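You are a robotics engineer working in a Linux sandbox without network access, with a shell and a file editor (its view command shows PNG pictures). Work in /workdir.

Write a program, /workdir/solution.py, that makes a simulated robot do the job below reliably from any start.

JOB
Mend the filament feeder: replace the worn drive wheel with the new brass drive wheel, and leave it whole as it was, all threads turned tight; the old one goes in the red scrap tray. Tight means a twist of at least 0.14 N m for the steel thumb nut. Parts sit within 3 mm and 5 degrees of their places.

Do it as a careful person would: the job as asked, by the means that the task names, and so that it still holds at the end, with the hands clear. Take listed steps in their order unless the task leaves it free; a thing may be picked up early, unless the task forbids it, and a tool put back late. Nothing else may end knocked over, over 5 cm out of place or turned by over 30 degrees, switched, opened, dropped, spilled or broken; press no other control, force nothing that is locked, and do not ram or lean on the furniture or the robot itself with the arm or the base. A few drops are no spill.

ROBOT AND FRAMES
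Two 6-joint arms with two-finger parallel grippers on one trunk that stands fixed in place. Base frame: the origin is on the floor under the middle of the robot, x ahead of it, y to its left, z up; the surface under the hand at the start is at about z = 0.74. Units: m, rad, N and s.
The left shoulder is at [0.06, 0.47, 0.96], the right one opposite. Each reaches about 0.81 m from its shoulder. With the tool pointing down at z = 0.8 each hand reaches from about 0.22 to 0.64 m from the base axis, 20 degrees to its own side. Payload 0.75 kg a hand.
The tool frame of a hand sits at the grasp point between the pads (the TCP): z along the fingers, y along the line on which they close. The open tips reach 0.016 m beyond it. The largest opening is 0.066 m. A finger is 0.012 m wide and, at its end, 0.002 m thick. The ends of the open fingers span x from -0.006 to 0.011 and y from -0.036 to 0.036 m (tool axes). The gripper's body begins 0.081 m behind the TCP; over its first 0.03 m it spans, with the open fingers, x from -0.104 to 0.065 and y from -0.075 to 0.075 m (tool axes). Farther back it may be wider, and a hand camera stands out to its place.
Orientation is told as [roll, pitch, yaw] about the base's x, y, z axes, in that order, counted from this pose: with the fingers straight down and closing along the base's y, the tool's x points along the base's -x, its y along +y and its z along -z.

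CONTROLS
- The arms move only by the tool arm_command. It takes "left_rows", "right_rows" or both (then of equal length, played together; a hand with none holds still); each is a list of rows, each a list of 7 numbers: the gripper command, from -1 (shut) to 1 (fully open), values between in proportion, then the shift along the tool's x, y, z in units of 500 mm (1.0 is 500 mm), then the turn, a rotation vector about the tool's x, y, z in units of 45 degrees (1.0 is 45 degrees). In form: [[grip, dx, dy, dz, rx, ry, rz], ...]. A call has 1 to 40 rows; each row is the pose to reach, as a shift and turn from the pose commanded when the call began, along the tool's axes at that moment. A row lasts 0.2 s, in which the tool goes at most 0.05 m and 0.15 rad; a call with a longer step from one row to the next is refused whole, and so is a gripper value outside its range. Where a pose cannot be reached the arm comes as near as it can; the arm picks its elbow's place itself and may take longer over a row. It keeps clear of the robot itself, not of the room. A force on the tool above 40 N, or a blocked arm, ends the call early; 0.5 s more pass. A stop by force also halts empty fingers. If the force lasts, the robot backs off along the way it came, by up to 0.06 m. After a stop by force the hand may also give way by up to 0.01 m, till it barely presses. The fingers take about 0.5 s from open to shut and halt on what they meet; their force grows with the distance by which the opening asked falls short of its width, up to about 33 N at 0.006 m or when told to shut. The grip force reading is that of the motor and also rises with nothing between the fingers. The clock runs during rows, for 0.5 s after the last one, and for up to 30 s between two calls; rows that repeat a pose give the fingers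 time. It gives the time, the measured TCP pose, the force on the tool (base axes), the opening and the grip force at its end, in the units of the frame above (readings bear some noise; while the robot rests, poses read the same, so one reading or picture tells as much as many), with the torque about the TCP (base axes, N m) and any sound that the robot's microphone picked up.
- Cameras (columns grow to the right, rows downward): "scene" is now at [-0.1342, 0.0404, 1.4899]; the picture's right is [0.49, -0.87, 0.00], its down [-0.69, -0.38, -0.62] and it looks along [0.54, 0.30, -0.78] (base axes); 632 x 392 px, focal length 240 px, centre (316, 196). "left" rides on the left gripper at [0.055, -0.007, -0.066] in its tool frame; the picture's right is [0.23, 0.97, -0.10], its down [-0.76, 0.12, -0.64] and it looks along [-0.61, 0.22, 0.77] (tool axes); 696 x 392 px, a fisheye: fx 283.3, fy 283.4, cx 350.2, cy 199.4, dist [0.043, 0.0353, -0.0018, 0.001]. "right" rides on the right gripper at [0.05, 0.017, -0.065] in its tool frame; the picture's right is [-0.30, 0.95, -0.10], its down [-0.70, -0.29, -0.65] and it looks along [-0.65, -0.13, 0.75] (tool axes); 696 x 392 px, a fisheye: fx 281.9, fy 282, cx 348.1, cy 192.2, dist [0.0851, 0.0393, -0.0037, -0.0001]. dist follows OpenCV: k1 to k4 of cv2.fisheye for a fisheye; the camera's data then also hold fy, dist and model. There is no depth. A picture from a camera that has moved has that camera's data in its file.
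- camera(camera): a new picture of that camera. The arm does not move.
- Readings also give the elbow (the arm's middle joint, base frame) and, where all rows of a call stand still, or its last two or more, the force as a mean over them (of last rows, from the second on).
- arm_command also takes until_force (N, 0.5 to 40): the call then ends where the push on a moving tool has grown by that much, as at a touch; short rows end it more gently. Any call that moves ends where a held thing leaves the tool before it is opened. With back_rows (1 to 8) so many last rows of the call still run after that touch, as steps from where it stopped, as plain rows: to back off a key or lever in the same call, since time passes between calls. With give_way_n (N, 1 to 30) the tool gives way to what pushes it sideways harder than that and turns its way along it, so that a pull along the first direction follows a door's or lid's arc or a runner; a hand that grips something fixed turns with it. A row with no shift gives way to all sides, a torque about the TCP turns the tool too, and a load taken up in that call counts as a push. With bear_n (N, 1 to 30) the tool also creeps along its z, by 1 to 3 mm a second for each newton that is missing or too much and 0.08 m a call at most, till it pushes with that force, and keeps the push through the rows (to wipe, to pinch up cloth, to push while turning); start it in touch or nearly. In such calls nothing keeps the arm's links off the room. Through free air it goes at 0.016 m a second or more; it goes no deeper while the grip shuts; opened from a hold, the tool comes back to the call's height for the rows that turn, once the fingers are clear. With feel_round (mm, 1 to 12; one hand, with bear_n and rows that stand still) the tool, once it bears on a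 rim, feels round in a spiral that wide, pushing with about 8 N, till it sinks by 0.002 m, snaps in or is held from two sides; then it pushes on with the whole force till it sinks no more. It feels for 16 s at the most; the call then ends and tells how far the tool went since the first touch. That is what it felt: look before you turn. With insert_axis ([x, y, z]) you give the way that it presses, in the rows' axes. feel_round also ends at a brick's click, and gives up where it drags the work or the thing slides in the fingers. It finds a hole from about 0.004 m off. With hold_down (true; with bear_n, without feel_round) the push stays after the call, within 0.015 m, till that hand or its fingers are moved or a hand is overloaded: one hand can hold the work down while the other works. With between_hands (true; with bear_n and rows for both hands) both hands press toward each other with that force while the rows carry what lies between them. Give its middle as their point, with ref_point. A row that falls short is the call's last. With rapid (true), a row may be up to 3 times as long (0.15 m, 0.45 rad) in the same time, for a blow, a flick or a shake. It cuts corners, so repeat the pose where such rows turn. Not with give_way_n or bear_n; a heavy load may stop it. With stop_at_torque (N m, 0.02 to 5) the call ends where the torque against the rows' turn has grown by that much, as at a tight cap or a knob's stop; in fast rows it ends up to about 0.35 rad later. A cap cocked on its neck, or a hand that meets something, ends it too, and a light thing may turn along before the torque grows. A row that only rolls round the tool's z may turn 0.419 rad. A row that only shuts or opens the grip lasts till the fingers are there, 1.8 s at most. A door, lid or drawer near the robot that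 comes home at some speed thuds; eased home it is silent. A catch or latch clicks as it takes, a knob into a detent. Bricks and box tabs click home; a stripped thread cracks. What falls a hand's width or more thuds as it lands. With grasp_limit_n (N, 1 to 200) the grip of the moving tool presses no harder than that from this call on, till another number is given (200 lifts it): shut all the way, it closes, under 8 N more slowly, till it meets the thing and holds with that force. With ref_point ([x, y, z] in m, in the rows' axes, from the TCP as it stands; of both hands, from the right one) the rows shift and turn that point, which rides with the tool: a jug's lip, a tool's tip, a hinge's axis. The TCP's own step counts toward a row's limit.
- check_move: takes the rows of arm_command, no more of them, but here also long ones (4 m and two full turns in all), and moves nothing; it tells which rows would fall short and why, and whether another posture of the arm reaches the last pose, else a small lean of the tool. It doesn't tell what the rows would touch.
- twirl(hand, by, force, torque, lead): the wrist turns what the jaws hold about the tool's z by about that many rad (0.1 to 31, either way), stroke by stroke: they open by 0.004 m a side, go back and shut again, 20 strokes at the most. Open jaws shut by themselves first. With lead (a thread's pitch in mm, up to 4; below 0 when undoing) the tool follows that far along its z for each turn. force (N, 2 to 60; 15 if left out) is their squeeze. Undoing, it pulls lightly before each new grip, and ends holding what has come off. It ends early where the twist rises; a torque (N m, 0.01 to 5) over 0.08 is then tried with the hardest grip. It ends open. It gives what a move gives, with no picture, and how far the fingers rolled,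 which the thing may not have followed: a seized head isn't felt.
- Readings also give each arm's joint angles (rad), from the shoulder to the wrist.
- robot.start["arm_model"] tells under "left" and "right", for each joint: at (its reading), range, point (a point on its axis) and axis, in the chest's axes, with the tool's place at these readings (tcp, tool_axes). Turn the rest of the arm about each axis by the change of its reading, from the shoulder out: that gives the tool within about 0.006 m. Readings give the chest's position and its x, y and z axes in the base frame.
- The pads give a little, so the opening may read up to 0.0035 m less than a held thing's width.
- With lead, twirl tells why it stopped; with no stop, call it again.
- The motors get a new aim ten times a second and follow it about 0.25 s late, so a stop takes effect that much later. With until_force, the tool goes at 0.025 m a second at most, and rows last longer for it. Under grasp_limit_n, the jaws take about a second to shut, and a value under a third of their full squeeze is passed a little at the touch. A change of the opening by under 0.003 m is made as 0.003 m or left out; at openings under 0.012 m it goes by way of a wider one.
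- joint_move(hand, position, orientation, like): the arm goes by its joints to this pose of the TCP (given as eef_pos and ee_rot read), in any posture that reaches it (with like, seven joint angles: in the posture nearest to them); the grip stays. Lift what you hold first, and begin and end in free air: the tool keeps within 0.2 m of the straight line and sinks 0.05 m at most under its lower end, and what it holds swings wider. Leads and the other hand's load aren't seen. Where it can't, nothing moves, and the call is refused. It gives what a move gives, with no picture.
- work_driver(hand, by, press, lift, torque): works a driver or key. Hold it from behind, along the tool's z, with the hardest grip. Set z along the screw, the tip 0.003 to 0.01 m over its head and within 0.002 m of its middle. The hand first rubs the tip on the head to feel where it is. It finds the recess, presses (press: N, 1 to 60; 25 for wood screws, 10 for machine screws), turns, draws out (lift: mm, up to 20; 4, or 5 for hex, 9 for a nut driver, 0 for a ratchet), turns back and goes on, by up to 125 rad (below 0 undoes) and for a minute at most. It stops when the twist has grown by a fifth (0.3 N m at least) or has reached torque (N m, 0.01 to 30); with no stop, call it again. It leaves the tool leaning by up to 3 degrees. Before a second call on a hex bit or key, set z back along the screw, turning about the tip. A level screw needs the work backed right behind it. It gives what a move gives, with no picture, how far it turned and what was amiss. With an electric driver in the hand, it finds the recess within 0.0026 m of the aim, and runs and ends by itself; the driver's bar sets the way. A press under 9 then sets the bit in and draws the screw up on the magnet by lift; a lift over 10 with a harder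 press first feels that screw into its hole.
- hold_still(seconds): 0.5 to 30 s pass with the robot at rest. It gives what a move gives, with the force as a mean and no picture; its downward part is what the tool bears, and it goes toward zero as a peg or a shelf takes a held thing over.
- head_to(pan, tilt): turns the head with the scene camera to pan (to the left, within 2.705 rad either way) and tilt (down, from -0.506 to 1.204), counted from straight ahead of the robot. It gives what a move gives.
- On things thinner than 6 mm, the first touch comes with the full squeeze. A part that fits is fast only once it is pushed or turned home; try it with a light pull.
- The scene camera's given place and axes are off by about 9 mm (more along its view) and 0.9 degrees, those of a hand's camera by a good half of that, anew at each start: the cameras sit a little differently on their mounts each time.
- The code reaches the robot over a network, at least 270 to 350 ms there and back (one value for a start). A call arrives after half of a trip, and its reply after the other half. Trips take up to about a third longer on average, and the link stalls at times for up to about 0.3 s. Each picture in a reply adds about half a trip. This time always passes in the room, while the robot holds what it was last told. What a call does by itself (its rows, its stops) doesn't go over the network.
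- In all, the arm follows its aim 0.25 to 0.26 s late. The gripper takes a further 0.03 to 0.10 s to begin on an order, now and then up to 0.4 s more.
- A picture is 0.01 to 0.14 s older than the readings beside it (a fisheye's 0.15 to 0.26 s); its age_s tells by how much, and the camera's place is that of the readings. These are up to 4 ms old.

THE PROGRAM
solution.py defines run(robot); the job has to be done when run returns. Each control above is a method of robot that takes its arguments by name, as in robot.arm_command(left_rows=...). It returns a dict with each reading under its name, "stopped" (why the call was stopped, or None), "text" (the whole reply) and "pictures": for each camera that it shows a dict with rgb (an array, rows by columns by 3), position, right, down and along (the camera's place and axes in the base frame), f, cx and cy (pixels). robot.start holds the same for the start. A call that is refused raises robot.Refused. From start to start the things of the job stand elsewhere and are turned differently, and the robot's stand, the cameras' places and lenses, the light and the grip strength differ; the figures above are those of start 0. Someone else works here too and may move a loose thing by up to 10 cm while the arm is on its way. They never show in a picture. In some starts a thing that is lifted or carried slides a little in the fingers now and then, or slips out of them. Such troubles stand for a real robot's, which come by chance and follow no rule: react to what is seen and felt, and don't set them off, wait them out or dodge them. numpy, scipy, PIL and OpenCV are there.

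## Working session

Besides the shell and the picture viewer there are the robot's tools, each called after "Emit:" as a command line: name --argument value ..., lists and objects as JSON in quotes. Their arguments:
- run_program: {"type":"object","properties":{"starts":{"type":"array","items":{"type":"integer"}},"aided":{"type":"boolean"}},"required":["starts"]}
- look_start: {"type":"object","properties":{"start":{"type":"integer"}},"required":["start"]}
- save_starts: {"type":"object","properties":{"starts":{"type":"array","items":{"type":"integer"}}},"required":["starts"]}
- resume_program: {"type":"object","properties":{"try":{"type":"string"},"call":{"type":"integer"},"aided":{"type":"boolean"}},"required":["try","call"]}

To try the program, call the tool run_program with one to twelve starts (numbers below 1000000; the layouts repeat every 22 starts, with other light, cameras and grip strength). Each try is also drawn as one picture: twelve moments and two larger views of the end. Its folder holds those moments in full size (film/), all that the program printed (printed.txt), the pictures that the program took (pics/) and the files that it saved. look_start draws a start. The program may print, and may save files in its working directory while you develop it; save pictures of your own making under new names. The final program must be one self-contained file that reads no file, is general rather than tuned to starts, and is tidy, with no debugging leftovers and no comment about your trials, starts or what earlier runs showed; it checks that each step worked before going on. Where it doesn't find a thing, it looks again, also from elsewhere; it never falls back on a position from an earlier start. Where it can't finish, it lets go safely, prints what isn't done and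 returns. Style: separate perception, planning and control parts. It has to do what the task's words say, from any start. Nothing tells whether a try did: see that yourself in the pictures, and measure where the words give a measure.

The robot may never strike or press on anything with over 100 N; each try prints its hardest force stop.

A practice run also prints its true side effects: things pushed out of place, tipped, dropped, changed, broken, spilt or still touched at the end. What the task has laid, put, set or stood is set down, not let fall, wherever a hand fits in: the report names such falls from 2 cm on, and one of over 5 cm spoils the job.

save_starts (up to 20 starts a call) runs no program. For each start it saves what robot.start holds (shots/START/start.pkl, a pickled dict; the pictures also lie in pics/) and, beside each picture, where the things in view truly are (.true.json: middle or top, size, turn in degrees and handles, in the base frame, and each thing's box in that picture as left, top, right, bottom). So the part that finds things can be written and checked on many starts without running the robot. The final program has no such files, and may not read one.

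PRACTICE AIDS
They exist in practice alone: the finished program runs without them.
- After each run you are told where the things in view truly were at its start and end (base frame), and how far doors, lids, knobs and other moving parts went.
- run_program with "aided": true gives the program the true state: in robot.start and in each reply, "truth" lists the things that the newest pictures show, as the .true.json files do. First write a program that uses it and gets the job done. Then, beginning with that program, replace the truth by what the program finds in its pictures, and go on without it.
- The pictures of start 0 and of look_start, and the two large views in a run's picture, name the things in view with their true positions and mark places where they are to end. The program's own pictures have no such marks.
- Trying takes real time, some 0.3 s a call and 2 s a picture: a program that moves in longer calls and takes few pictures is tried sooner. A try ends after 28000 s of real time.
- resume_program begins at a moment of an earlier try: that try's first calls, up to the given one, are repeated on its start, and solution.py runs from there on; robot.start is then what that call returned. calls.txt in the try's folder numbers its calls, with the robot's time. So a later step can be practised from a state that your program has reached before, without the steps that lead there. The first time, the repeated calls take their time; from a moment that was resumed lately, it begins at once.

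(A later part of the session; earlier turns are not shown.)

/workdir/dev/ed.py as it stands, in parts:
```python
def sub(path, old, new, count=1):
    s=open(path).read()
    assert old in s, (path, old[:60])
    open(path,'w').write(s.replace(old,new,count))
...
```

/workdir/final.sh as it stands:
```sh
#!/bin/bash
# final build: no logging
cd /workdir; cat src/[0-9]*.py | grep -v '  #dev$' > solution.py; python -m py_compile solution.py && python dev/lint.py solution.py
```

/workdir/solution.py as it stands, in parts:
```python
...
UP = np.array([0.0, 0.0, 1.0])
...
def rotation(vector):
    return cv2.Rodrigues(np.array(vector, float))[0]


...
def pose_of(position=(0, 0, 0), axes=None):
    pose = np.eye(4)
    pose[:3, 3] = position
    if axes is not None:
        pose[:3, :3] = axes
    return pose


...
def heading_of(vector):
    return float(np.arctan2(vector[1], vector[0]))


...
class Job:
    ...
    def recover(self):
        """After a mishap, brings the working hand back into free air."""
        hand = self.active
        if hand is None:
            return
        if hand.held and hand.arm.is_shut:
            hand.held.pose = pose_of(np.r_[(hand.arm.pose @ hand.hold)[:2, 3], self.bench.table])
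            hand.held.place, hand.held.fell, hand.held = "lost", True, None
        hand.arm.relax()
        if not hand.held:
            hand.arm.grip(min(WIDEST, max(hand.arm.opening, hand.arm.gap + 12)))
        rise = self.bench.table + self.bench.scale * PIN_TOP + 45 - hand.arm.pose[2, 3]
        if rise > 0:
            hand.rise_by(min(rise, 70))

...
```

```bash
cd /workdir && cat src/70_hand.py src/75_fitter.py
```

```text
# ======================================================================================
# Control: a hand that looks, travels, takes and sets down.
# ======================================================================================

class Hand:
    """An arm with its gripper and camera. The hold is the pose of the held part in the tool frame."""

    HOVER = 32.0

    def __init__(self, robot, side, bench):
        self.robot, self.side, self.bench = robot, side, bench
        self.arm, self.mount = Arm(robot, side), Mount(robot.start, side)
        self.home = pose_of(self.arm.shoulder + (240, 0 if side == "left" else 70, -30), tool_axes(0.0))
        self.held = self.hold = None

    def own_screens(self, without=None):
        screens = [(finger_solids(self.arm.gap), self.arm.pose)]
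        if self.held not in (None, without):
            screens.append((self.bench.solids_of(self.held), self.arm.pose @ self.hold))
        return screens

    def look(self, without=None):
        """A new picture, in which everything known is screened off, but for the part looked for."""
        reply = self.robot.camera(camera=self.side)
        looked(self, reply, without)  #dev
        return View(reply["pictures"][self.side], self.arm.pose @ self.mount.pose, self.bench.table,
                    self.own_screens(without) + self.bench.things(without))

    def see_fingers(self):
        for opening in (24.0, WIDEST):
            self.arm.grip(opening)
            self.mount.see_fingers(self.look(), self.arm.gap)

    def fit_feeder(self, view, pose, shift, turn, reach, without=None):
        return view.fit(self.bench.feeder_solids(without), pose, shift, turn, reach,
                        self.bench.scale * Site.PIVOT, screens=self.own_screens())

    def see_feeder(self, view):
        """The feeder's pose as this arm finds it from where it is now."""
        fit = self.fit_feeder(view, self.bench.site.pose, 0.8, 0.004, 6)
        log('  feeder', pose_gap(raised(self.bench.site.pose, 100), fit.placed @ pose_of(100 * UP)) * [1, 1, 1, 1e3, 1e3, 1e3], 'sup %.2f n %d' % (fit.support, fit.count))  #dev
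        return fit.placed if fit.support > 0.6 and fit.count > 40 else self.bench.site.pose

    def see_hold(self, view):
        """Finds how the held part sits between the fingers, where it may have slid."""
        solids, pivot, tool = self.bench.solids_of(self.held), transform(inverse(self.hold), PAD), self.arm.pose
        fits = [view.fit(solids, tool @ self.hold, (1.0, 0.5, 0.5), (0.01, 0.02, 0.01), 6, pivot, tool[:3, :3])]
        fits += [view.fit(solids, tool @ turned(self.hold, (0, turn, 0), PAD), (4, 0.7, 4), (0.02, 0.1, 0.02), 25,
                          pivot, tool[:3, :3]) for turn in (-0.4, -0.2, 0.0, 0.2, 0.4)]
        scores = [view.evidence(solids, fit) + 0.19 * (fit is fits[0]) for fit in fits]
        log('  hold', (pose_gap(self.hold, inverse(tool) @ fits[np.argmax(scores)].placed) * [1, 1, 1, 1e3, 1e3, 1e3]).round(1), np.array(scores), 'SLID' * bool(np.argmax(scores)))  #dev
        if max(scores) > 1.3:
            self.hold = inverse(tool) @ fits[np.argmax(scores)].placed

    def room(self, gap, without=None, loaded=False):
        points = hand_points(gap, self.mount.pose[:3, 3])
        if loaded and self.held:
            corners = self.bench.scale * self.held.kind.corners
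            points = np.vstack([points, transform(self.hold, corners[::len(corners) // 40 + 1])])
        return Room(self.bench.things(without) + [self.bench.surroundings()], self.bench.table, points)

    def grasp_at(self, part, pose, holds=None, lift=HOVER, spin_freely=False):
        """The best way for this hand to take or leave a part at a pose, or None."""
        kind, scale, tilt = part.kind, self.bench.scale, part.kind.nearest_tilt(pose)
        return best_grasp(self.arm, self.room(opening_for(kind, scale), part), pose,
                          holds_for(kind, scale, tilt) if holds is None else holds,
                          HEADINGS if spin_freely or kind.spins_freely(tilt) else [0.0], lift)

    def vantage(self, target, height):
        """A pose with room around it from which the camera sees a point, or None."""
        room, bearing = self.room(self.arm.gap), heading_of(target - self.arm.shoulder)
        for above in (height, height + 50, height + 110):
            for turn in sorted(HEADINGS[::2], key=abs):
                tool = viewpoint(self.arm, target, bearing + turn, max(0.0, 0.36 * above - 28), above)
                if tool is not None and min(room.at(tool)) > 12:
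                    eye = (tool @ self.mount.pose)[:3, 3]
                    things = [Body(solids, shifted(pose, -eye)) for solids, pose in room.things]
                    if first_hits(things, unit([target - eye]))[0][0] > np.linalg.norm(target - eye) - 25:
                        return tool
        return None

    def travel(self, goal):
        if not self.arm.aim_known:
            self.arm.jump(self.arm.joints)
        self.arm.drive(route(self.arm, self.room(self.arm.gap, loaded=True), goal))
        self.check_held()
        log('  travel %.1f' % distance(self.arm.pose, goal))  #dev
        if distance(self.arm.pose, goal) > 20:
            self.arm.aim_known = False
            raise Mishap(f"the {self.side} hand did not get where it was sent")

    def feels(self, part):
        widths = self.bench.scale * np.array([*part.kind.widths, part.kind.height])
        return np.abs(self.arm.gap + 1.3 - widths).min() < 2.5 and not self.arm.is_shut

    def check_held(self):
        if self.held and self.arm.is_shut:
            raise Mishap(f"the {self.held.kind.name} slipped out of the fingers")

    def open_for(self, part):
        self.arm.grip(opening_for(part.kind, self.bench.scale))

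    def shut_on(self, part, pose):
        """Grips a part that stands between the fingers at about a pose."""
        self.arm.grip(0.0)
        if not self.feels(part):
            raise Mishap(f"the fingers did not close on the {part.kind.name}")
        self.hold = inverse(self.arm.pose) @ pose
        if abs(self.hold[1, 2]) < 0.5:
            self.hold = turned(self.hold, turn_between(self.hold[:3, 2], self.hold[:3, 2] * (1, 0, 1)), PAD)
            self.hold[1, 3] = 0.0

    def close_on(self, part, tool, hold):
        """Comes down from straight above a part and grips it."""
        height = self.arm.pose[2, 3] - tool[2, 3]
        self.arm.settle(raised(tool, height), 2.0, 4.0, 0.04)
        self.arm.slide(tool, 6.0, free=True)
        self.arm.settle(tool, 0.9, 1.0, 0.02)
        log('  closing', part.kind.name, pose_gap(tool, self.arm.pose)[:3], 'lean %.2f roll %.2f slack %.0f' % (angle_between(tool[:3, 2], -UP), self.arm.roll, self.arm.slack(tool)))  #dev
        if self.arm.pose[2, 3] > tool[2, 3] + 3.0:
            raise Mishap(f"the fingers did not get down beside the {part.kind.name}")
        self.shut_on(part, tool @ hold)
        log('  gripped', part.kind.name, 'gap %.1f' % self.arm.gap, pose_gap(tool, self.arm.pose)[:3])  #dev

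    def let_go(self, part, rise):
        """Opens the fingers and lifts them clear."""
        self.arm.relax()
        self.open_for(part)
        self.held = None
        self.arm.slide(raised(self.arm.pose, rise), 8.0, free=True)

    def rise_by(self, height):
        """Goes straight up. A held part that does not come along is let go."""
        part, start = self.held, self.arm.pose
        self.arm.slide(raised(start, min(height, 22)), 6.0, free=True)
        if part and distance(self.arm.pose, start) < min(height, 22) - 11:
            part.place, part.pose, part.misses = "lost", self.arm.pose @ self.hold, part.misses + 1
            self.let_go(part, self.HOVER)
            raise Mishap(f"the {part.kind.name} is caught under something")
        if height > 22:
            self.arm.slide(raised(start, height), 6.0, free=True)

    def spot(self, part, view, point):
        """Notes how a part lies in a close view of a point. Tells whether it is there."""
        scale = self.bench.scale
        places = sorted(spot_parts(view, part.kind, scale), key=lambda place: level_distance(place[:3, 3], point))
        pose = find_part(view, part.kind, scale, places[:3], part.pose if part.place == "loose" else None)
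        if pose is None or any(level_distance(pose[:3, 3], other.pose[:3, 3]) < 12 and other.kind is part.kind
                               for other in self.bench.loose_parts(part)):
            part.place = "lost"
            return False
        if not part.kind.is_round and pose[:3, 0] @ part.pose[:3, 0] < 0:
            pose = pose @ pose_of(axes=rotation(np.pi * UP))
        part.place, part.pose = "loose", pose
        return True

    def pick(self, part, grasp):
        """Takes a loose part, if it still lies as the grasp supposes. Tells whether it did."""
        self.open_for(part)
        self.travel(raised(grasp.tool, self.HOVER))
        expected, tilt = grasp.tool @ grasp.hold, part.tilt
        if not self.spot(part, self.look(part), expected[:3, 3]) or part.tilt != tilt:
            return False
        if part.kind.spins_freely(tilt):
            part.pose = pose_of(part.pose[:3, 3], expected[:3, :3])
        gap = pose_gap(expected, part.pose)
        if np.linalg.norm(gap[:3]) > 7 or np.linalg.norm(gap[3:]) > 0.15:
            return False
        part.misses += 1
        self.close_on(part, part.pose @ inverse(grasp.hold), grasp.hold)
        self.held, part.place = part, "hand"
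        self.rise_by(22)
        self.check_held()
        part.misses = 0
        return True

    def rake(self, part, tool, shift):
        """Slides a part along with the shut fingers, which start from a pose and press down lightly."""
        self.arm.grip(0.0)
        self.travel(raised(tool, 25))
        self.arm.slide(raised(tool, -5), 3.0)
        log('  rake', pose_gap(tool, self.arm.pose)[:3], self.arm.force, shift, 'lean %.2f' % angle_between(tool[:3, 2], -UP), 'at', transform(inverse(part.pose) @ tool, TIP))  #dev
        part.place, part.pose = "lost", shifted(part.pose, 0.7 * shift)
        self.arm.slide(shifted(tool, shift - 5 * UP), 4.0, until_force=18)
        self.arm.slide(raised(self.arm.pose, 25), 6.0, free=True)

    def set_down(self, pose):
        """Lowers the held part from just above a pose onto it, and leaves it there."""
        part = self.held
        self.arm.settle(raised(pose, 24) @ inverse(self.hold), 3.0, 25.0, 0.1)
        self.arm.slide(raised(pose, -2.5) @ inverse(self.hold), 3.0)
        self.check_held()
        log('  down', pose_gap(pose, self.arm.pose @ self.hold)[:3], self.arm.force)  #dev
        if (self.arm.pose @ self.hold)[2, 3] > pose[2, 3] + 7:
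            self.bench.taken_spots.append((pose[:3, 3], 15))
            raise Mishap(f"something is in the way of the {part.kind.name}")
        part.leave(pose, self.bench.scale)
        self.let_go(part, self.HOVER)

    def park(self, poses):
        """Sets the held part down in the first of the poses that this hand reaches."""
        part = self.held
        grasp = next(filter(None, (self.grasp_at(part, pose, [self.hold]) for pose in poses)), None)
        if grasp is None:
            raise Mishap(f"there is no free place for the {part.kind.name}")
        pose = grasp.tool @ grasp.hold
        self.travel(raised(grasp.tool, self.HOVER))
        self.see_hold(self.look(part))
        if not is_bare(self.look(), pose[:3, 3], part.kind.radius + 20):
            self.bench.taken_spots.append((pose[:3, 3], 15))
            raise Mishap(f"the place meant for the {part.kind.name} is no longer free")
        self.set_down(pose)


# ======================================================================================
# Control: work on the feeder.
# ======================================================================================

class Fitter:
    """Takes parts off the feeder's pins and fits them on again with one hand."""

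    NUT_TRAVEL, RISE_PER_RADIAN = 5.0, 0.8 / (2 * np.pi)
    TIGHT, WRIST_FRICTION, JAM = 0.14, 0.05, 25.0
    AIMS = ((-1, 0), (-1, 0), (-2, 0), (-1, 1.3), (-1, -1.3), (0.3, 0), (-2, 1.3), (-2, -1.3), (-3.2, 0), (1.5, 0))

    def __init__(self, hand):
        self.hand, self.arm, self.bench = hand, hand.arm, hand.bench

    def pin_length(self, part):
        """How far a part has to rise from its seat to be off its pin."""
        return self.bench.scale * (PIN_TOP - part.seat[2])

    def headroom(self, part):
        return self.pin_length(part) + 14

    def grasp_for(self, part, holds=None):
        grasp = self.hand.grasp_at(part, self.bench.seat_of(part), holds, self.headroom(part))
        if grasp is None:
            raise Mishap(f"the seat of the {part.kind.name} cannot be reached")
        return grasp

    def inspect(self, part):
        """Brings the open fingers over a part's seat and measures how high it stands on its pin.

        Gives the grasp at the seat, or None if the part is not on its pin.
        """
        grasp, solids = self.grasp_for(part), self.bench.solids_of(part)
        self.hand.open_for(part)
        for extra in (0, 20):
            self.hand.travel(raised(grasp.tool, self.headroom(part) + extra))
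            view = self.hand.look(part)
            tool = self.hand.see_feeder(view) @ inverse(self.bench.site.pose) @ grasp.tool
            seat = tool @ grasp.hold
            fits = [view.fit(solids, raised(seat, rise), (0.4, 0.4, 3.0), 0.01, 8) for rise in (part.rise, 0, 5, 10)]
            fit = max(fits, key=lambda fit: view.evidence(solids, fit) + 0.1 * (fit is fits[0]))
            log('  on seat', part.kind.name, pose_gap(seat, fit.placed)[:3], 'sup %.2f n %d e %.2f' % (fit.support, fit.count, view.evidence(solids, fit)), 'lean %.2f roll %.2f' % (angle_between(grasp.tool[:3, 2], -UP), self.arm.roll))  #dev
            if view.evidence(solids, fit) > 1.0:
                part.place, part.rise = "feeder", max(0.0, fit.placed[2, 3] - seat[2, 3])
                return Grasp(tool, grasp.hold, grasp.cost)
        return None

    def hover_over(self, part):
        grasp = self.inspect(part)
        if grasp is None:
            part.place, part.pose = "lost", self.bench.seat_of(part)
            raise Mishap(f"the {part.kind.name} is not on its pin")
        return grasp

    def draw(self, part, pull):
        """Draws the gripped part off its pin, with no more than about so many newtons. Tells whether it came."""
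        arm, start = self.arm, self.arm.pose
        for height in range(8, 8 + int(pull), 5):
            arm.slide(raised(start, height), 50.0)
            log('  pull', height, '%.1f' % (arm.pose[2, 3] - start[2, 3]), arm.force, 'gap %.1f' % arm.gap)  #dev
            if arm.pose[2, 3] > start[2, 3] + 3.0 or -arm.force[2] > pull:
                break
        if arm.pose[2, 3] <= start[2, 3] + 3.0 or not self.hand.feels(part):
            arm.slide(start, 5.0)
            return False
        tip = raised(start, self.pin_length(part) - part.rise - 5)
        if tip[2, 3] > arm.pose[2, 3] + 3:
            arm.slide(tip, 4.0, until_force=self.JAM)
        self.hand.held, part.place, part.pose = part, "hand", None
        self.hand.check_held()
        arm.slide(raised(start, self.headroom(part) - part.rise), 4.0, free=True)
        self.hand.check_held()
        return True

    def take_off(self, part):
        grasp = self.hover_over(part)
        self.hand.close_on(part, raised(grasp.tool, part.rise * (part.rise > 2)), grasp.hold)
        if not self.draw(part, 30.0):
            raise Mishap(f"the {part.kind.name} does not come off")

    def put_on(self, part):
        """Threads the held part onto its pin, lowers it as far as it goes and lets go. Tells whether it went on.

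        A part that meets the pin's end is swept away from the shoulder, so it is aimed a little short.
        """
        arm, hand, length = self.arm, self.hand, self.pin_length(part)
        outward = rotation(heading_of(self.bench.seat_of(part)[:3, 3] - arm.shoulder) * UP)
        for miss in self.AIMS:
            grasp = self.grasp_for(part, [hand.hold])
            hand.travel(raised(grasp.tool, length + 12))
            view = hand.look(part)
            hand.see_hold(view)
            if angle_between(hand.hold[:3, 2], grasp.hold[:3, 2]) > 0.08:
                continue
            seat = hand.see_feeder(view) @ inverse(self.bench.site.pose) @ grasp.tool @ grasp.hold
            tool = shifted(seat @ inverse(hand.hold), outward @ (*miss, 0))
            arm.settle(raised(tool, length + 6), 0.5, 2.0, 0.1 if part.kind.is_round else 0.008, hand.hold[:3, 3], 6)
            arm.ease(raised(tool, length - 9), hand.hold[:3, 3], 2.0)
            hand.check_held()
            log('  thread', miss, pose_gap(raised(seat, length), arm.pose @ hand.hold)[:3], arm.force, 'lean %.2f slack %.0f' % (angle_between(tool[:3, 2], -UP), arm.slack(tool)))  #dev
            if arm.pose[2, 3] < tool[2, 3] + length - 2.3:
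                break
            arm.slide(raised(tool, length + 12), 4.0, free=True)
        else:
            return False
        part.place, part.rise, hand.held = "feeder", self.NUT_TRAVEL * (part.kind is NUT), None
        arm.slide(raised(tool, part.rise - 4), 4.0, until_force=self.JAM)
        if part.kind is not NUT:
            part.rise = max(0.0, arm.pose[2, 3] - tool[2, 3])
        log('  seated', pose_gap(seat, arm.pose @ hand.hold)[:3], arm.force)  #dev
        hand.let_go(part, self.headroom(part))
        return True

    def press_home(self, part):
        """Presses on a part with the shut fingertips, harder and harder, until it snaps onto its pin."""
        arm, grasp = self.arm, self.hover_over(part)
        top = transform(grasp.tool @ grasp.hold, self.bench.scale * part.kind.height * UP)
        tool = shifted(grasp.tool, top - transform(grasp.tool, TIP))
        arm.settle(raised(tool, 12), 1.2, 3.0, 0.1)
        arm.grip(0.0)
        arm.slide(tool, 3.0)
        for _ in range(24):
            log('  press', pose_gap(tool, arm.pose)[:3], arm.force, arm.heard)  #dev
            if "snap" in arm.heard or arm.force[2] > 34:
                break
            arm.push(-3 * UP)
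        arm.slide(raised(tool, 14), 5.0, free=True)
        if "snap" not in arm.heard:
            raise Mishap(f"the {part.kind.name} did not snap home")
        part.rise = 0.0

    def straddle(self, nut):
        """Brings the open fingers down around a nut. Gives the swing that turns it."""
        arm, grasp = self.arm, self.hover_over(nut)
        middle = transform(grasp.tool @ grasp.hold, self.bench.scale * 9.5 * UP)
        swing = best_swing(arm, self.hand.room(arm.opening, nut), middle)
        if swing is None:
            raise Mishap("there is no way to turn a nut")
        self.hand.travel(swing.at(0.0, 22))
        arm.slide(swing.at(0.0, nut.rise), 5.0, free=True)
        log('  straddle pitch %.2f' % swing.pitch, 'slack %.0f' % arm.slack(swing.at(swing.span)))  #dev
        return swing

    def sweep(self, swing, start, angle, **options):
        """Swings the hand from a pose about a nut. Tells whether it got all the way."""
        if not swing.pitch:
            return self.arm.send(rolls(self.arm.aim, -angle), **options)
        steps = np.linspace(0, angle, int(abs(angle) / 0.11) + 2)[1:]
        return self.arm.follow([turned(start, step * UP, swing.middle) for step in steps], **options)

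    def regrip(self, nut, swing, angle):
        """Opens the fingers, swings them to an angle and shuts them on the nut again."""
        arm, now = self.arm, wrapped(heading_of(self.arm.pose[:3, 1]) - np.pi / 2 - swing.heading)
        self.hand.open_for(nut)
        self.sweep(swing, swing.at(now, nut.rise), angle - now)
        log('  back', pose_gap(swing.at(angle, nut.rise), arm.pose)[:3], arm.force)  #dev
        arm.settle(swing.at(angle, nut.rise), 1.2, 2.0, 0.15, Swing.GRIP)
        seat = swing.middle - self.bench.scale * 9.5 * UP
        self.hand.shut_on(nut, pose_of(seat + nut.rise * UP, rotation((swing.heading + angle) * UP)))

    def unscrew(self, nut):
        """Runs a nut up its stud, stroke by stroke, and keeps hold of it once a light pull brings it off."""
        swing, travel = self.straddle(nut), self.bench.scale * self.NUT_TRAVEL
        step = 2 * swing.span * self.RISE_PER_RADIAN
        for _ in range(int(1.5 * travel / step)):
            self.regrip(nut, swing, -swing.span)
            self.sweep(swing, self.arm.pose, 2 * swing.span)
            log('  stroke', '%.1f' % nut.rise, pose_gap(swing.at(swing.span, nut.rise), self.arm.pose)[:3], self.arm.force, self.arm.torque)  #dev
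            nut.rise = min(nut.rise + step, travel)
            if nut.rise < travel - 1.8:
                self.arm.relax()
            elif self.draw(nut, 5.0):
                return
        raise Mishap("a nut does not come off")

    def screw_down(self, nut):
        for _ in range(4):
            self.run_down(nut)
            if self.tighten(nut):
                return
        raise Mishap("a nut did not get tight")

    def run_down(self, nut):
        """Runs a nut down its stud, stroke by stroke, until it stops."""
        arm, swing = self.arm, self.straddle(nut)
        step = 2 * swing.span * self.RISE_PER_RADIAN
        for _ in range(int((nut.rise + 3) / step)):
            self.regrip(nut, swing, swing.span)
            arm.slide(raised(arm.pose, -1.5), 3.0)
            if not self.sweep(swing, raised(arm.pose, -1.0), -min(2 * swing.span, 5.0), stop_at_torque=0.12):
                break
            log('  stroke', '%.1f' % nut.rise, pose_gap(swing.at(-swing.span, nut.rise), arm.pose)[:3], arm.force, arm.torque)  #dev
            nut.rise = max(nut.rise - step, 0.0)
            arm.relax()
        self.hand.let_go(nut, 22)

    def tighten(self, nut):
        """Twists a nut that is down, each time with a fresh grip. Tells whether it bore well over the twist asked."""
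        swing, best = self.straddle(nut), 0.0
        for angle, margin in ((0.2, 1.6), (0.6, 1.5), (-0.2, 1.4), (0.4, 1.25)):
            self.regrip(nut, swing, angle)
            best = max(best, self.twist())
            log('  tighten %.2f' % best, 'gap %.1f' % self.arm.gap)  #dev
            if best > margin * self.TIGHT or nut.rise > 2.5:
                break
            self.arm.relax()
        self.hand.let_go(nut, 22)
        return best > margin * self.TIGHT

    def twist(self):
        """Turns on by small steps, till twice the twist asked for or till the pads slip. Gives the twist reached."""
        arm, twists, best = self.arm, [0.0], 0.0
        while len(twists) < 12 and best < 2 * self.TIGHT and twists[-1] > best - 0.1:
            arm.send([turned(arm.aim, -0.03 * UP, transform(arm.aim, Swing.GRIP))] * 3)
            twists.append(arm.torque[2] - self.WRIST_FRICTION)
            best = max(best, np.mean(twists[-2:]))
            log('  twist', arm.torque, '%.3f' % arm.roll, arm.force)  #dev
        return best
```

```bash
cd /workdir && cat src/60_arm.py src/15_models.py; sed -n 1,60p src/10_geometry.py
```

```text
# ======================================================================================
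# Control: one arm.
# ======================================================================================

class Mishap(Exception):
    """A step did not work out; it may be tried again."""


def continued(last, turn):
    """The same rotation as turn, written so that it follows on from the last one."""
    return min(turn, turn - 2 * np.pi * unit(turn), key=lambda vector: np.linalg.norm(vector - last))


def rolls(pose, angle, step=0.4):
    """Poses that roll the tool about its own axis."""
    count = max(1, int(np.ceil(abs(angle) / step)))
    return [pose @ pose_of(axes=rotation(angle * (row + 1) / count * UP)) for row in range(count)]


class Arm:
    """Moves one arm so that its tool, not just its command, gets where it is wanted.

    Each joint truly stands off its reading by a bias. Its weight makes it sag from its command, and
    friction makes it trail by a play either way. The arm learns both and leads the command by them.
    """

    PLAY = np.array([5.5, 13.0, 7.5, 2.0, 1.5, 4.5]) / 1000
    DROOP = np.array([0.0, 0.04, 0.035, 0.0, 0.0, 0.0]) / 1000
    FINE_JOINTS = [1, 3, 4, 5]
    UNUSED_SPAN, UNUSED_RANGE = 4.0, np.array([0.08, 0.025, 0.08, 0.08, 0.08, 0.08])

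    def __init__(self, robot, hand):
        self.robot, self.hand = robot, hand
        self.chain = Chain(robot.start, hand)
        self.bias, self.offset = np.zeros(6), np.zeros(3)
        self.sag, self.play = np.zeros(6), self.PLAY.copy()
        self.opening, self.heard, self.aim_known = WIDEST, "", False
        self.take(robot.start)
        self.aim = self.aim_for(self.joints)

    def call(self, control, **arguments):
        try:
            self.take(getattr(self.robot, control)(**arguments))
        except self.robot.Refused as refusal:
            raise Mishap(f"a move was refused ({refusal})") from refusal

    def take(self, reply):
        """Keeps the readings of a reply."""
        def reading(name):
            return np.array(reply[f"{self.hand}_{name}"], float)

        joints = reading("joint angles")[self.chain.used]
        pose, jacobian = self.chain.forward(joints)
        rows, error = jacobian[:3], 1000 * reading("eef_pos") - pose[:3, 3]
        self.joints = joints + rows.T @ np.linalg.solve(rows @ rows.T + 400.0 ** 2 * np.eye(3), error)
        self.gap = 1000 * float(reading("finger_gap"))
        self.force, self.torque = reading("ft_force"), reading("wrist_torque")
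        lines = reply.get("text", "").splitlines()
        self.stopped = reply.get("stopped") or "".join(line for line in lines if "out of reach" in line)
        self.heard += "".join(line for line in lines if line.startswith("heard"))
        took(self, reply)  #dev

    def pose_at(self, joints):
        return shifted(self.chain.forward(joints + self.bias)[0], self.offset)

    @property
    def pose(self):
        return self.pose_at(self.joints)

    @property
    def shoulder(self):
        return self.chain.shoulder + self.offset

    @property
    def is_shut(self):
        """Whether the fingers are too close together to have any of the parts between them."""
        return self.gap < 8

    @property
    def roll(self):
        return self.joints[5] * self.chain.roll_sense

    def joints_for(self, pose, near=None):
        pose = shifted(pose, -self.offset)
        return self.chain.solve(pose, self.chain.rough(pose) if near is None else near + self.bias) - self.bias

    def slack(self, pose):
        """How much farther the wrist could reach than this pose needs."""
        return self.chain.span - self.UNUSED_SPAN - np.linalg.norm(transform(pose, self.chain.wrist) - self.shoulder)

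    def reaches(self, pose):
        """Whether the arm takes this pose with no joint near its end and the wrist well bent."""
        joints = self.joints_for(pose)
        inside = np.abs(joints[:, None] - self.chain.limits).min(1) > self.UNUSED_RANGE
        return bool(inside.all()) and joints[4] > 0.35 and distance(self.pose_at(joints), pose) < 1.0

    def borne(self, joints):
        """The command that bears the arm's weight at these joint angles."""
        return joints + self.sag + self.DROOP * self.chain.forward(joints)[1][2]

    def aim_for(self, joints, way=0.0):
        return self.chain.forward(self.borne(joints) + way * self.play)[0]

    def send(self, aims, **options):
        """Plays the aims as rows, in as many calls as they need. Tells whether all of them were played."""
        for first in range(0, len(aims), 40):
            part, rows, turn = aims[first:first + 40], [], np.zeros(3)
            for aim in part:
                local = inverse(self.aim) @ aim
                turn = continued(turn, rotation_vector(local[:3, :3]))
                rows.append(np.r_[2 * self.opening / WIDEST - 1, local[:3, 3] / 500, turn * 4 / np.pi].tolist())
            self.call("arm_command", **{self.hand + "_rows": rows}, **options)
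            traced(self, part)  #dev
            self.aim = part[-1]
            if self.stopped:
                self.aim, self.aim_known = self.aim_for(self.joints), False
                if "stop_at_torque" not in options or self.is_shut:
                    raise Mishap(f"a move was stopped ({self.stopped})")
                return False
        return True

    def jump(self, joints):
        """Goes by the joints through free air; this also fixes where the command stands."""
        like, aim = np.zeros(7), self.aim_for(joints)
        like[self.chain.used] = self.borne(joints)
        angles = Rotation.from_matrix(aim[:3, :3] @ TOOL_DOWN).as_euler("xyz")
        self.call("joint_move", hand=self.hand, position=(aim[:3, 3] / 1000).tolist(),
                  orientation=angles.tolist(), like=like.tolist())
        log('  jump', self.hand, ((self.joints - joints) * 1000).round())  #dev
        self.aim, self.aim_known = aim, not self.stopped

    def drive(self, path, free=True, **options):
        """Leads the joints along a path; after one in free air they rest in the middle of their play."""
        before = last = self.joints
        way, aims = np.zeros(6), [self.aim]
        for joints in path:
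            moving = np.abs(joints - last) > 9e-4
            way = np.where(moving, np.sign(joints - last), way)
            last = np.where(moving, joints, last)
            aims += poses_along(aims[-1], self.aim_for(last, way), 48.0, 0.145)
        if free:
            aims += [aims[-1]] * 2 + [self.aim_for(last)]
        played = self.send(aims[1:], **options)
        if free and self.aim_known:
            short = np.clip(last - self.joints, -0.008, 0.008) * ((way != 0) | (np.abs(self.joints - before) > 0.002))
            self.sag += 0.2 * short
            self.play = np.clip(self.play + 0.1 * way * short, 0.5 * self.PLAY, 1.6 * self.PLAY)
        return played

    def follow(self, poses, free=False, **options):
        path = [self.joints]
        for pose in poses:
            path.append(self.joints_for(pose, path[-1]))
        return self.drive(path[1:], free, **options)

    def slide(self, pose, step, free=False, **options):
        """A straight move, by a step to the row."""
        self.follow(poses_along(self.pose, pose, step, 0.06), free, **options)

    def trimmed(self, shift, twist, point):
        """Joints that shift a point of the tool a little, using the joints with the finest effect."""
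        pose, jacobian = self.chain.forward(self.joints + self.bias)
        lever = pose[:3, :3] @ point
        rows = np.vstack([jacobian[:3] + np.cross(jacobian[3:].T, lever).T, 100 * jacobian[5]])[:, self.FINE_JOINTS]
        joints = self.joints.copy()
        joints[self.FINE_JOINTS] += np.linalg.solve(rows.T @ rows + 400 * np.eye(4), rows.T @ np.r_[shift, 100 * twist])
        return joints

    def ease(self, pose, point, step):
        """A short, straight move of a point of the tool, with the finest joints alone."""
        shift = transform(pose, point) - transform(self.pose, point)
        count = int(np.linalg.norm(shift) / step) + 1
        self.drive(np.linspace(self.joints, self.trimmed(shift, 0.0, point), count + 1)[1:], False)

    def settle(self, pose, across=0.8, height=1.0, twist=0.03, point=PAD, tries=4):
        """Moves in free air, and corrects until a point of the tool is within tolerance."""
        for attempt in range(tries + 1):
            shift = transform(pose, point) - transform(self.pose, point)
            turn = pose_gap(self.pose, pose)[3:]
            askew = np.hypot(*turn[:2]) > 0.02
            there = np.hypot(*shift[:2]) < across and abs(shift[2]) < height and abs(turn[2]) < twist and not askew
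            if there or attempt == tries:
                log('  settle', attempt, there, shift.round(1), (turn * 1000).round())  #dev
                return there
            if askew or np.linalg.norm(shift[:2]) > 2.5 or abs(shift[2]) > 5:
                self.slide(pose, 6.0, free=True)
            else:
                shift[2] *= abs(shift[2]) > 0.7 * height
                self.drive([self.trimmed(shift, turn[2] * (abs(turn[2]) > 0.4 * twist), point)])

    def push(self, shift):
        """Shifts the command alone, which changes the force on what the tool touches."""
        self.send(poses_along(self.aim, shifted(self.aim, shift), 3.0))

    def relax(self):
        """Sets the command in the middle of the play, where the tool presses on nothing."""
        self.send(poses_along(self.aim, self.aim_for(self.joints), 10.0))

    def grip(self, opening):
        if opening != self.opening:
            self.opening = opening
            self.send([self.aim] * 2)


# ======================================================================================
# Models of the feeder, its parts and the hand. The feeder and its parts share one scale,
# which is measured; a part's origin is the middle of its underside.
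# ======================================================================================

USUAL_SCALE, USUAL_TABLE = 0.97, 740.0
STUD, PIN_TOP = 48.0, 110.0
FINGERTIP, WIDEST = 16.0, 66.0


def bore(*faces, at=(0, 0)):
    """The dark mouths of a hole in faces at the given heights."""
    return [cylinder(2.7, (z - 0.05, z + 0.05), "hole", at) for z in faces]


def tube(near, far):
    angles = np.arange(8) * np.pi / 4
    rings = [np.c_[10 + 2 * np.cos(angles), np.full(8, y), 59 - 2 * np.sin(angles)] for y in sorted((near, far))]
    return Solid(*rings, "white")


def scaled(solids, scale, shift=(0, 0, 0), traced=True):
    return [Solid(*np.split((solid.corners + shift) * scale, 2), solid.material, solid.traced and traced)
            for solid in solids]


class Kind:
    """A kind of part, known by the colour of its first solid.

    While it stands upright, the jaws take it at its waist and no lower than its hem. They may close
    on any of its widths. On a level floor it comes to rest at one of its tilts.
    """

    def __init__(self, name, solids, widths, waist, hem=1.0, tilts=(0.0,)):
        self.name, self.solids, self.widths, self.waist, self.hem, self.tilts = name, solids, widths, waist, hem, tilts
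        self.material, self.is_round = solids[0].material, len(tilts) > 1
        self.corners = np.vstack([solid.corners for solid in solids if solid.material != "hole"])
        self.height, self.radius = self.corners[:, 2].max(), np.hypot(*self.corners[:, :2].T).max()

    def resting(self, tilt, scale):
        """Its pose on the floor over the origin, with its top tilted toward x."""
        axes = rotation((0, tilt, 0))
        return pose_of(-scale * np.array([axes[0, 2] * self.height / 2, 0, (self.corners @ axes[2]).min()]), axes)

    def nearest_tilt(self, pose):
        return min(self.tilts, key=lambda tilt: abs(tilt - tilt_of(pose)))

    def spins_freely(self, tilt):
        return self.is_round and abs(np.sin(tilt)) < 0.1


def drive_wheel(name, material):
    solids = [cylinder(9.0, (1, 9.5), material), cylinder((8.0, 9.0), (0, 1), material),
              cylinder(6.8, (9.5, 21.8), material), cylinder((6.8, 6.2), (21.8, 22.6), material), *bore(0, 22.6)]
    return Kind(name, solids, (14.0, 18.0), 16.0, 11.0, (0.0, 1.72, np.pi))


NEW_WHEEL = drive_wheel("brass drive wheel", "brass")
WORN_WHEEL = drive_wheel("worn drive wheel", "worn")
GEAR = Kind("white gear", [cylinder(17.8, (1.5, 8.8), "white"), cylinder((16.3, 17.8), (0, 1.5), "white"),
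                           cylinder(6.5, (8.8, 16.6), "white"), *bore(0, 16.6)],
            (34.5,), 5.2, tilts=(0.0, np.pi / 2, 2.55, np.pi))
NUT = Kind("thumb nut", [cylinder((10.35, 9.9), (13.6, 14.4), "steel"), cylinder(10.35, (4.5, 13.6), "knurl"),
                         cylinder(6.0, (0, 4.5), "knurl"), *bore(0, 14.4)],
           (21.0,), 8.0, tilts=(0.0, 0.82, np.pi / 2, np.pi))
KNOB = Kind("red hand wheel", [cylinder(13.45, (0, 12.4), "red"), cylinder(14.2, (1.3, 8.7), "red"),
                               cylinder((13.45, 12.6), (12.4, 13.6), "red"), *bore(0)],
            (27.5,), 6.0, tilts=(0.0, np.pi / 2, np.pi))
COVER_OUTLINE = [(59, -11), (59, 11), (25, 25), (-25, 25), (-59, 11), (-59, -11), (-25, -25), (25, -25)]
COVER = Kind("cover", [prism(COVER_OUTLINE, 0, 8, "yellow")] + [bore(8, at=(u, 0))[0] for u in (-STUD, 0, STUD)],
             (50.0,), 4.7, 0.5)

FRAME = [box((-80, 80), (-42, 42), (0, 5), "dark"), box((-59.6, 59.6), (-31.8, 31.8), (46, 54), "blue"),
         box((-44, -1), (-21, 21), (5, 46), "motor", False), cylinder(2.5, (54, PIN_TOP), "pin", traced=False),
         cylinder(5.5, (54, 85), "pin", (-23, 0), False), box((10, 38), (-14, 14), (54, 66), "idler", False)]
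for side in (-1, 1):
    FRAME += [cylinder(4.0, (54, 93), "post", (side * STUD, 0)), tube(side * 32, side * 50),
              cylinder(2.5, (93, PIN_TOP), "pin", (side * STUD, 0), False),
              box((5, 15), sorted((side * 16, side * 32)), (54, 63), "blue")]


class Tray:
    FLOOR, RIM = 4.0, 28.0

    def __init__(self, pose, size):
        self.pose, self.size = pose, size
        x, y = size / 2
        self.solids = [box(sorted((side * x, side * (x - 4))), (-y, y), (0, self.RIM), "red") for side in (1, -1)]
        self.solids += [box((-x, x), sorted((side * y, side * (y - 4))), (0, self.RIM), "red") for side in (1, -1)]
        self.solids += [box((-x, x), (-y, y), (0, self.FLOOR), "tray")]

    def holds(self, point):
        return bool((np.abs(transform(inverse(self.pose), point)[:2]) < self.size / 2 - 5).all())


def leaflet_solids(right, left):
    def ring(front, back, z):
        return np.array([(front, right, z), (back, right, z), (back, left, z), (front, left, z)])

    return [Solid(ring(-3, 220, 0), ring(152, 175, 295), "paper", False)]


def finger_solids(gap):
    def ring(side, left, right, inner, outer, z):
        corners = np.array([(left, inner, z), (right, inner, z), (right, outer, z), (left, outer, z)])
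        return ((corners + (0, gap / 2, 0)) * (1, side, 1))[::side]

    solids = []
    for side in (1, -1):
        solids += [Solid(ring(side, -12.2, 14.1, 2.84, 14.84, -14), ring(side, -1.9, 8.0, 0, 1.6, FINGERTIP), "finger"),
                   Solid(ring(side, -32, 28, 3, 33, -52), ring(side, -12.7, 14.6, 2.5, 15.8, -13), "finger", False)]
    return solids


def block_points(low, high, step):
    """Points on a tapering block whose ends are given as (x from, x to, y from, y to, z)."""
    points, layers = [], int(np.ceil(abs(high[4] - low[4]) / step))
    for layer, (x0, x1, y0, y1, z) in enumerate(np.linspace(low, high, layers + 1)):
        xs, ys = (np.linspace(a, b, int(np.ceil((b - a) / step)) + 1) for a, b in ((x0, x1), (y0, y1)))
        points += [(x, y, z) for x in xs for y in ys if layer in (0, layers) or x in (x0, x1) or y in (y0, y1)]
    return np.array(points)


FINGER_POINTS = np.vstack([block_points((-3, 9, 0, 2, FINGERTIP), (-13, 15, 2, 15, -14), 5),
                           block_points((-13, 15, 2, 15, -14), (-28, 28, 3, 27, -52), 8)])
BODY_POINTS = np.vstack([block_points((-24, 24, -75, 75, -62), (-24, 24, -75, 75, -95), 10),
                         block_points((-106, -40, -24, 24, -81), (-106, -40, -24, 24, -135), 12),
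                         block_points((-35, 35, -35, 35, -95), (-55, 55, -55, 55, -230), 35)])
CAMERA_POINTS = block_points((-12, 18, -13, 13, 7), (-12, 18, -13, 13, -18), 8)
TRUNK = box((-300, 178), (-650, 650), (0, 885), "trunk")


def hand_points(gap, camera):
    finger = FINGER_POINTS + (0, gap / 2, 0)
    return np.vstack([finger, finger * (1, -1, 1), BODY_POINTS, CAMERA_POINTS + camera])
"""Mends the filament feeder: the brass drive wheel takes the place of the worn one, which goes in the scrap tray.

The hand wheel, the thumb nuts, the cover and the gear are taken off and set down on free spots of the table.
Then the wheels are changed, and everything goes back in reverse order. Each step is checked by sight or by
touch, and after a mishap it is taken up again from what is then seen.

The file runs from geometry and models through perception, planning and control to the job itself.
"""

from contextlib import suppress
from functools import cache, cached_property
from itertools import product

import cv2
import numpy as np
from scipy.optimize import least_squares
from scipy.spatial.transform import Rotation

UP = np.array([0.0, 0.0, 1.0])
TOOL_DOWN = np.diag([-1.0, 1.0, -1.0])


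# ======================================================================================
# Geometry. Lengths are millimetres, angles radians, poses 4 x 4 matrices.
# ======================================================================================

def unit(v):
    v = np.asarray(v, float)
    return v / np.maximum(np.linalg.norm(v, axis=-1, keepdims=True), 1e-12)


def rotation(vector):
    return cv2.Rodrigues(np.array(vector, float))[0]


def rotation_vector(matrix):
    return Rotation.from_matrix(matrix).as_rotvec()


def pose_of(position=(0, 0, 0), axes=None):
    pose = np.eye(4)
    pose[:3, 3] = position
    if axes is not None:
        pose[:3, :3] = axes
    return pose


def inverse(pose):
    return pose_of(-pose[:3, :3].T @ pose[:3, 3], pose[:3, :3].T)


def transform(pose, points):
    return np.asarray(points, float) @ pose[:3, :3].T + pose[:3, 3]


def shifted(pose, shift):
    return pose_of(pose[:3, 3] + shift, pose[:3, :3])


def raised(pose, height):
```

```bash
cd /workdir && cat dev/ed.py && sed -n 60,110p src/10_geometry.py && grep -n "class Part" -A40 src/50_bench.py && ls runs | tail -5 && ls runs/035* | head -30
```

```text
def sub(path, old, new, count=1):
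    s=open(path).read()
    assert old in s, (path, old[:60])
    open(path,'w').write(s.replace(old,new,count))
def between(path,a,b,new):
    s=open(path).read(); i=s.index(a); j=s.index(b,i) if b else len(s)
    open(path,'w').write(s[:i]+new+s[j:])
G,M,V,F,C,B,A,H,T,J=['/workdir/src/'+n+'.py' for n in '10_geometry 15_models 20_vision 30_finders 40_calibration 50_bench 60_arm 70_hand 75_fitter 80_job'.split()]
def raised(pose, height):
    return shifted(pose, height * UP)


def turned(pose, vector, pivot):
    """The pose after a rotation about a point."""
    turn = rotation(vector)
    return pose_of(turn @ (pose[:3, 3] - pivot) + pivot, turn @ pose[:3, :3])


def angle_between(a, b):
    return float(np.arccos(np.clip(unit(a) @ unit(b), -1, 1)))


def tilt_of(pose):
    return angle_between(pose[:3, 2], UP)


def turn_between(a, b):
    """Rotation vector of the shortest turn from direction a to direction b."""
    return unit(np.cross(a, b)) * angle_between(a, b)


def wrapped(angle, period=2 * np.pi):
    return (angle + period / 2) % period - period / 2


def heading_of(vector):
    return float(np.arctan2(vector[1], vector[0]))


def direction(heading):
    return np.array([np.cos(heading), np.sin(heading), 0.0])


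def level_distance(a, b):
    return np.linalg.norm((np.asarray(a) - b)[..., :2], axis=-1)


def pose_between(a, b, share):
    turn = rotation_vector(b[:3, :3] @ a[:3, :3].T)
    return pose_of(a[:3, 3] + share * (b[:3, 3] - a[:3, 3]), rotation(share * turn) @ a[:3, :3])


def pose_gap(a, b):
    """Shift and rotation vector that lead from pose a to pose b."""
    return np.r_[b[:3, 3] - a[:3, 3], rotation_vector(b[:3, :3] @ a[:3, :3].T)]


def distance(a, b):
    """How far apart two poses are, a radian counting as 100 mm."""
7:class Part:
8-    """A part with its seat on the feeder. Its place is "feeder", "loose", "hand" or "lost".
9-
10-    On the feeder it stands by its rise above its seat. Else its pose is where it lies or last lay.
11-    Misses counts the grips that have failed to lift it from there.
12-    """
13-
14-    def __init__(self, kind, pin, height, place="feeder"):
15-        self.kind, self.seat, self.place = kind, np.array([pin, 0.0, height]), place
16-        self.rise, self.pose, self.fell, self.misses = 0.0, None, False, 0
17-
18-    @property
19-    def tilt(self):
20-        return 0.0 if self.pose is None else self.kind.nearest_tilt(self.pose)
21-
22-    def leave(self, pose, scale):
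23-        """Notes that it was set down in a pose, from which it tips to its nearest rest."""
24-        self.place, self.pose, self.fell = "loose", pose, False
25-        foot = min(transform(pose, scale * self.kind.corners), key=lambda corner: corner[2])
26-        self.pose = turned(pose, (self.tilt - tilt_of(pose)) * unit(np.cross(UP, pose[:3, 2])), foot)
27-
28-
29-class Bench:
30-    """What is known of the things on the table."""
31-
32-    def __init__(self):
33-        self.site = self.tray = self.leaflet = self.room = None
34-        self.knob, self.cover, self.gear = Part(KNOB, 0, 102), Part(COVER, 0, 93), Part(GEAR, 0, 76)
35-        self.nuts = [Part(NUT, -STUD, 101), Part(NUT, STUD, 101)]
36-        self.worn, self.new = Part(WORN_WHEEL, 0, 54), Part(NEW_WHEEL, 0, 54, "lost")
37-        self.parts = [self.knob, *self.nuts, self.cover, self.gear, self.worn, self.new]
38-        self.taken_spots = []
39-
40-    @property
41-    def scale(self):
42-        return self.site.scale if self.site else USUAL_SCALE
43-
44-    @property
45-    def table(self):
46-        return self.site.pose[2, 3] if self.site else USUAL_TABLE
47-
035_start454
035_start455
035_start456
035_start458
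035_start459
runs/035_start441:
calls.txt
film
film.png
log.txt
pics
printed.txt
solution.py
trace.pks
v000.pk
v001.pk
v002.pk
v003.pk
v004.pk
v005.pk
v006.pk
v007.pk
v008.pk
v009.pk
v010.pk
v011.pk
v012.pk
v013.pk
v014.pk
v015.pk
v016.pk
v017.pk
v018.pk
v019.pk
v020.pk
```

```bash
cd /workdir && python - <<'EOF'
exec(open('dev/ed.py').read())
sub(J, """            hand.held.pose = pose_of(np.r_[(hand.arm.pose @ hand.hold)[:2, 3], self.bench.table])
""", """            last = hand.arm.pose @ hand.hold
            hand.held.pose = pose_of(np.r_[last[:2, 3], self.bench.table], rotation(heading_of(last[:3, 0]) * UP))
""")
EOF
./final.sh; wc -l solution.py; cp solution.py final_v2.py; grep -n "log(\|#dev\|took(\|traced(\|looked(" solution.py | head
```

```text
unused __len__ 433
2226 lines
2226 solution.py
364:    r, g, b = np.moveaxis(np.log(rgb + 12.0), -1, 0)
659:        r, g, b = np.moveaxis(np.log(cv2.GaussianBlur(self.rgb, (0, 0), 0.7) + 12.0), -1, 0)
```

```bash
cd /workdir && ls runs | sed 's/.*start//' | sort -n | uniq | tr '\n' ' '; ls shots | sort -n | tr '\n' ' '
```

```text
0 1 2 3 4 5 6 7 8 9 10 11 12 13 14 15 16 17 18 223 441 443 445 446 449 450 451 454 455 456 458 459 1003 1016 0 1 2 3 4 5 6 7 8 9 10 11 12 13 14 15 16 17 18 19 110 111 112 113 114 115 116 117 118 119 120 121 122 123 124 125 126 127 128 129 220 221 222 223 224 225 226 227 228 229 230 231 232 233 234 235 236 237 238 239 
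```

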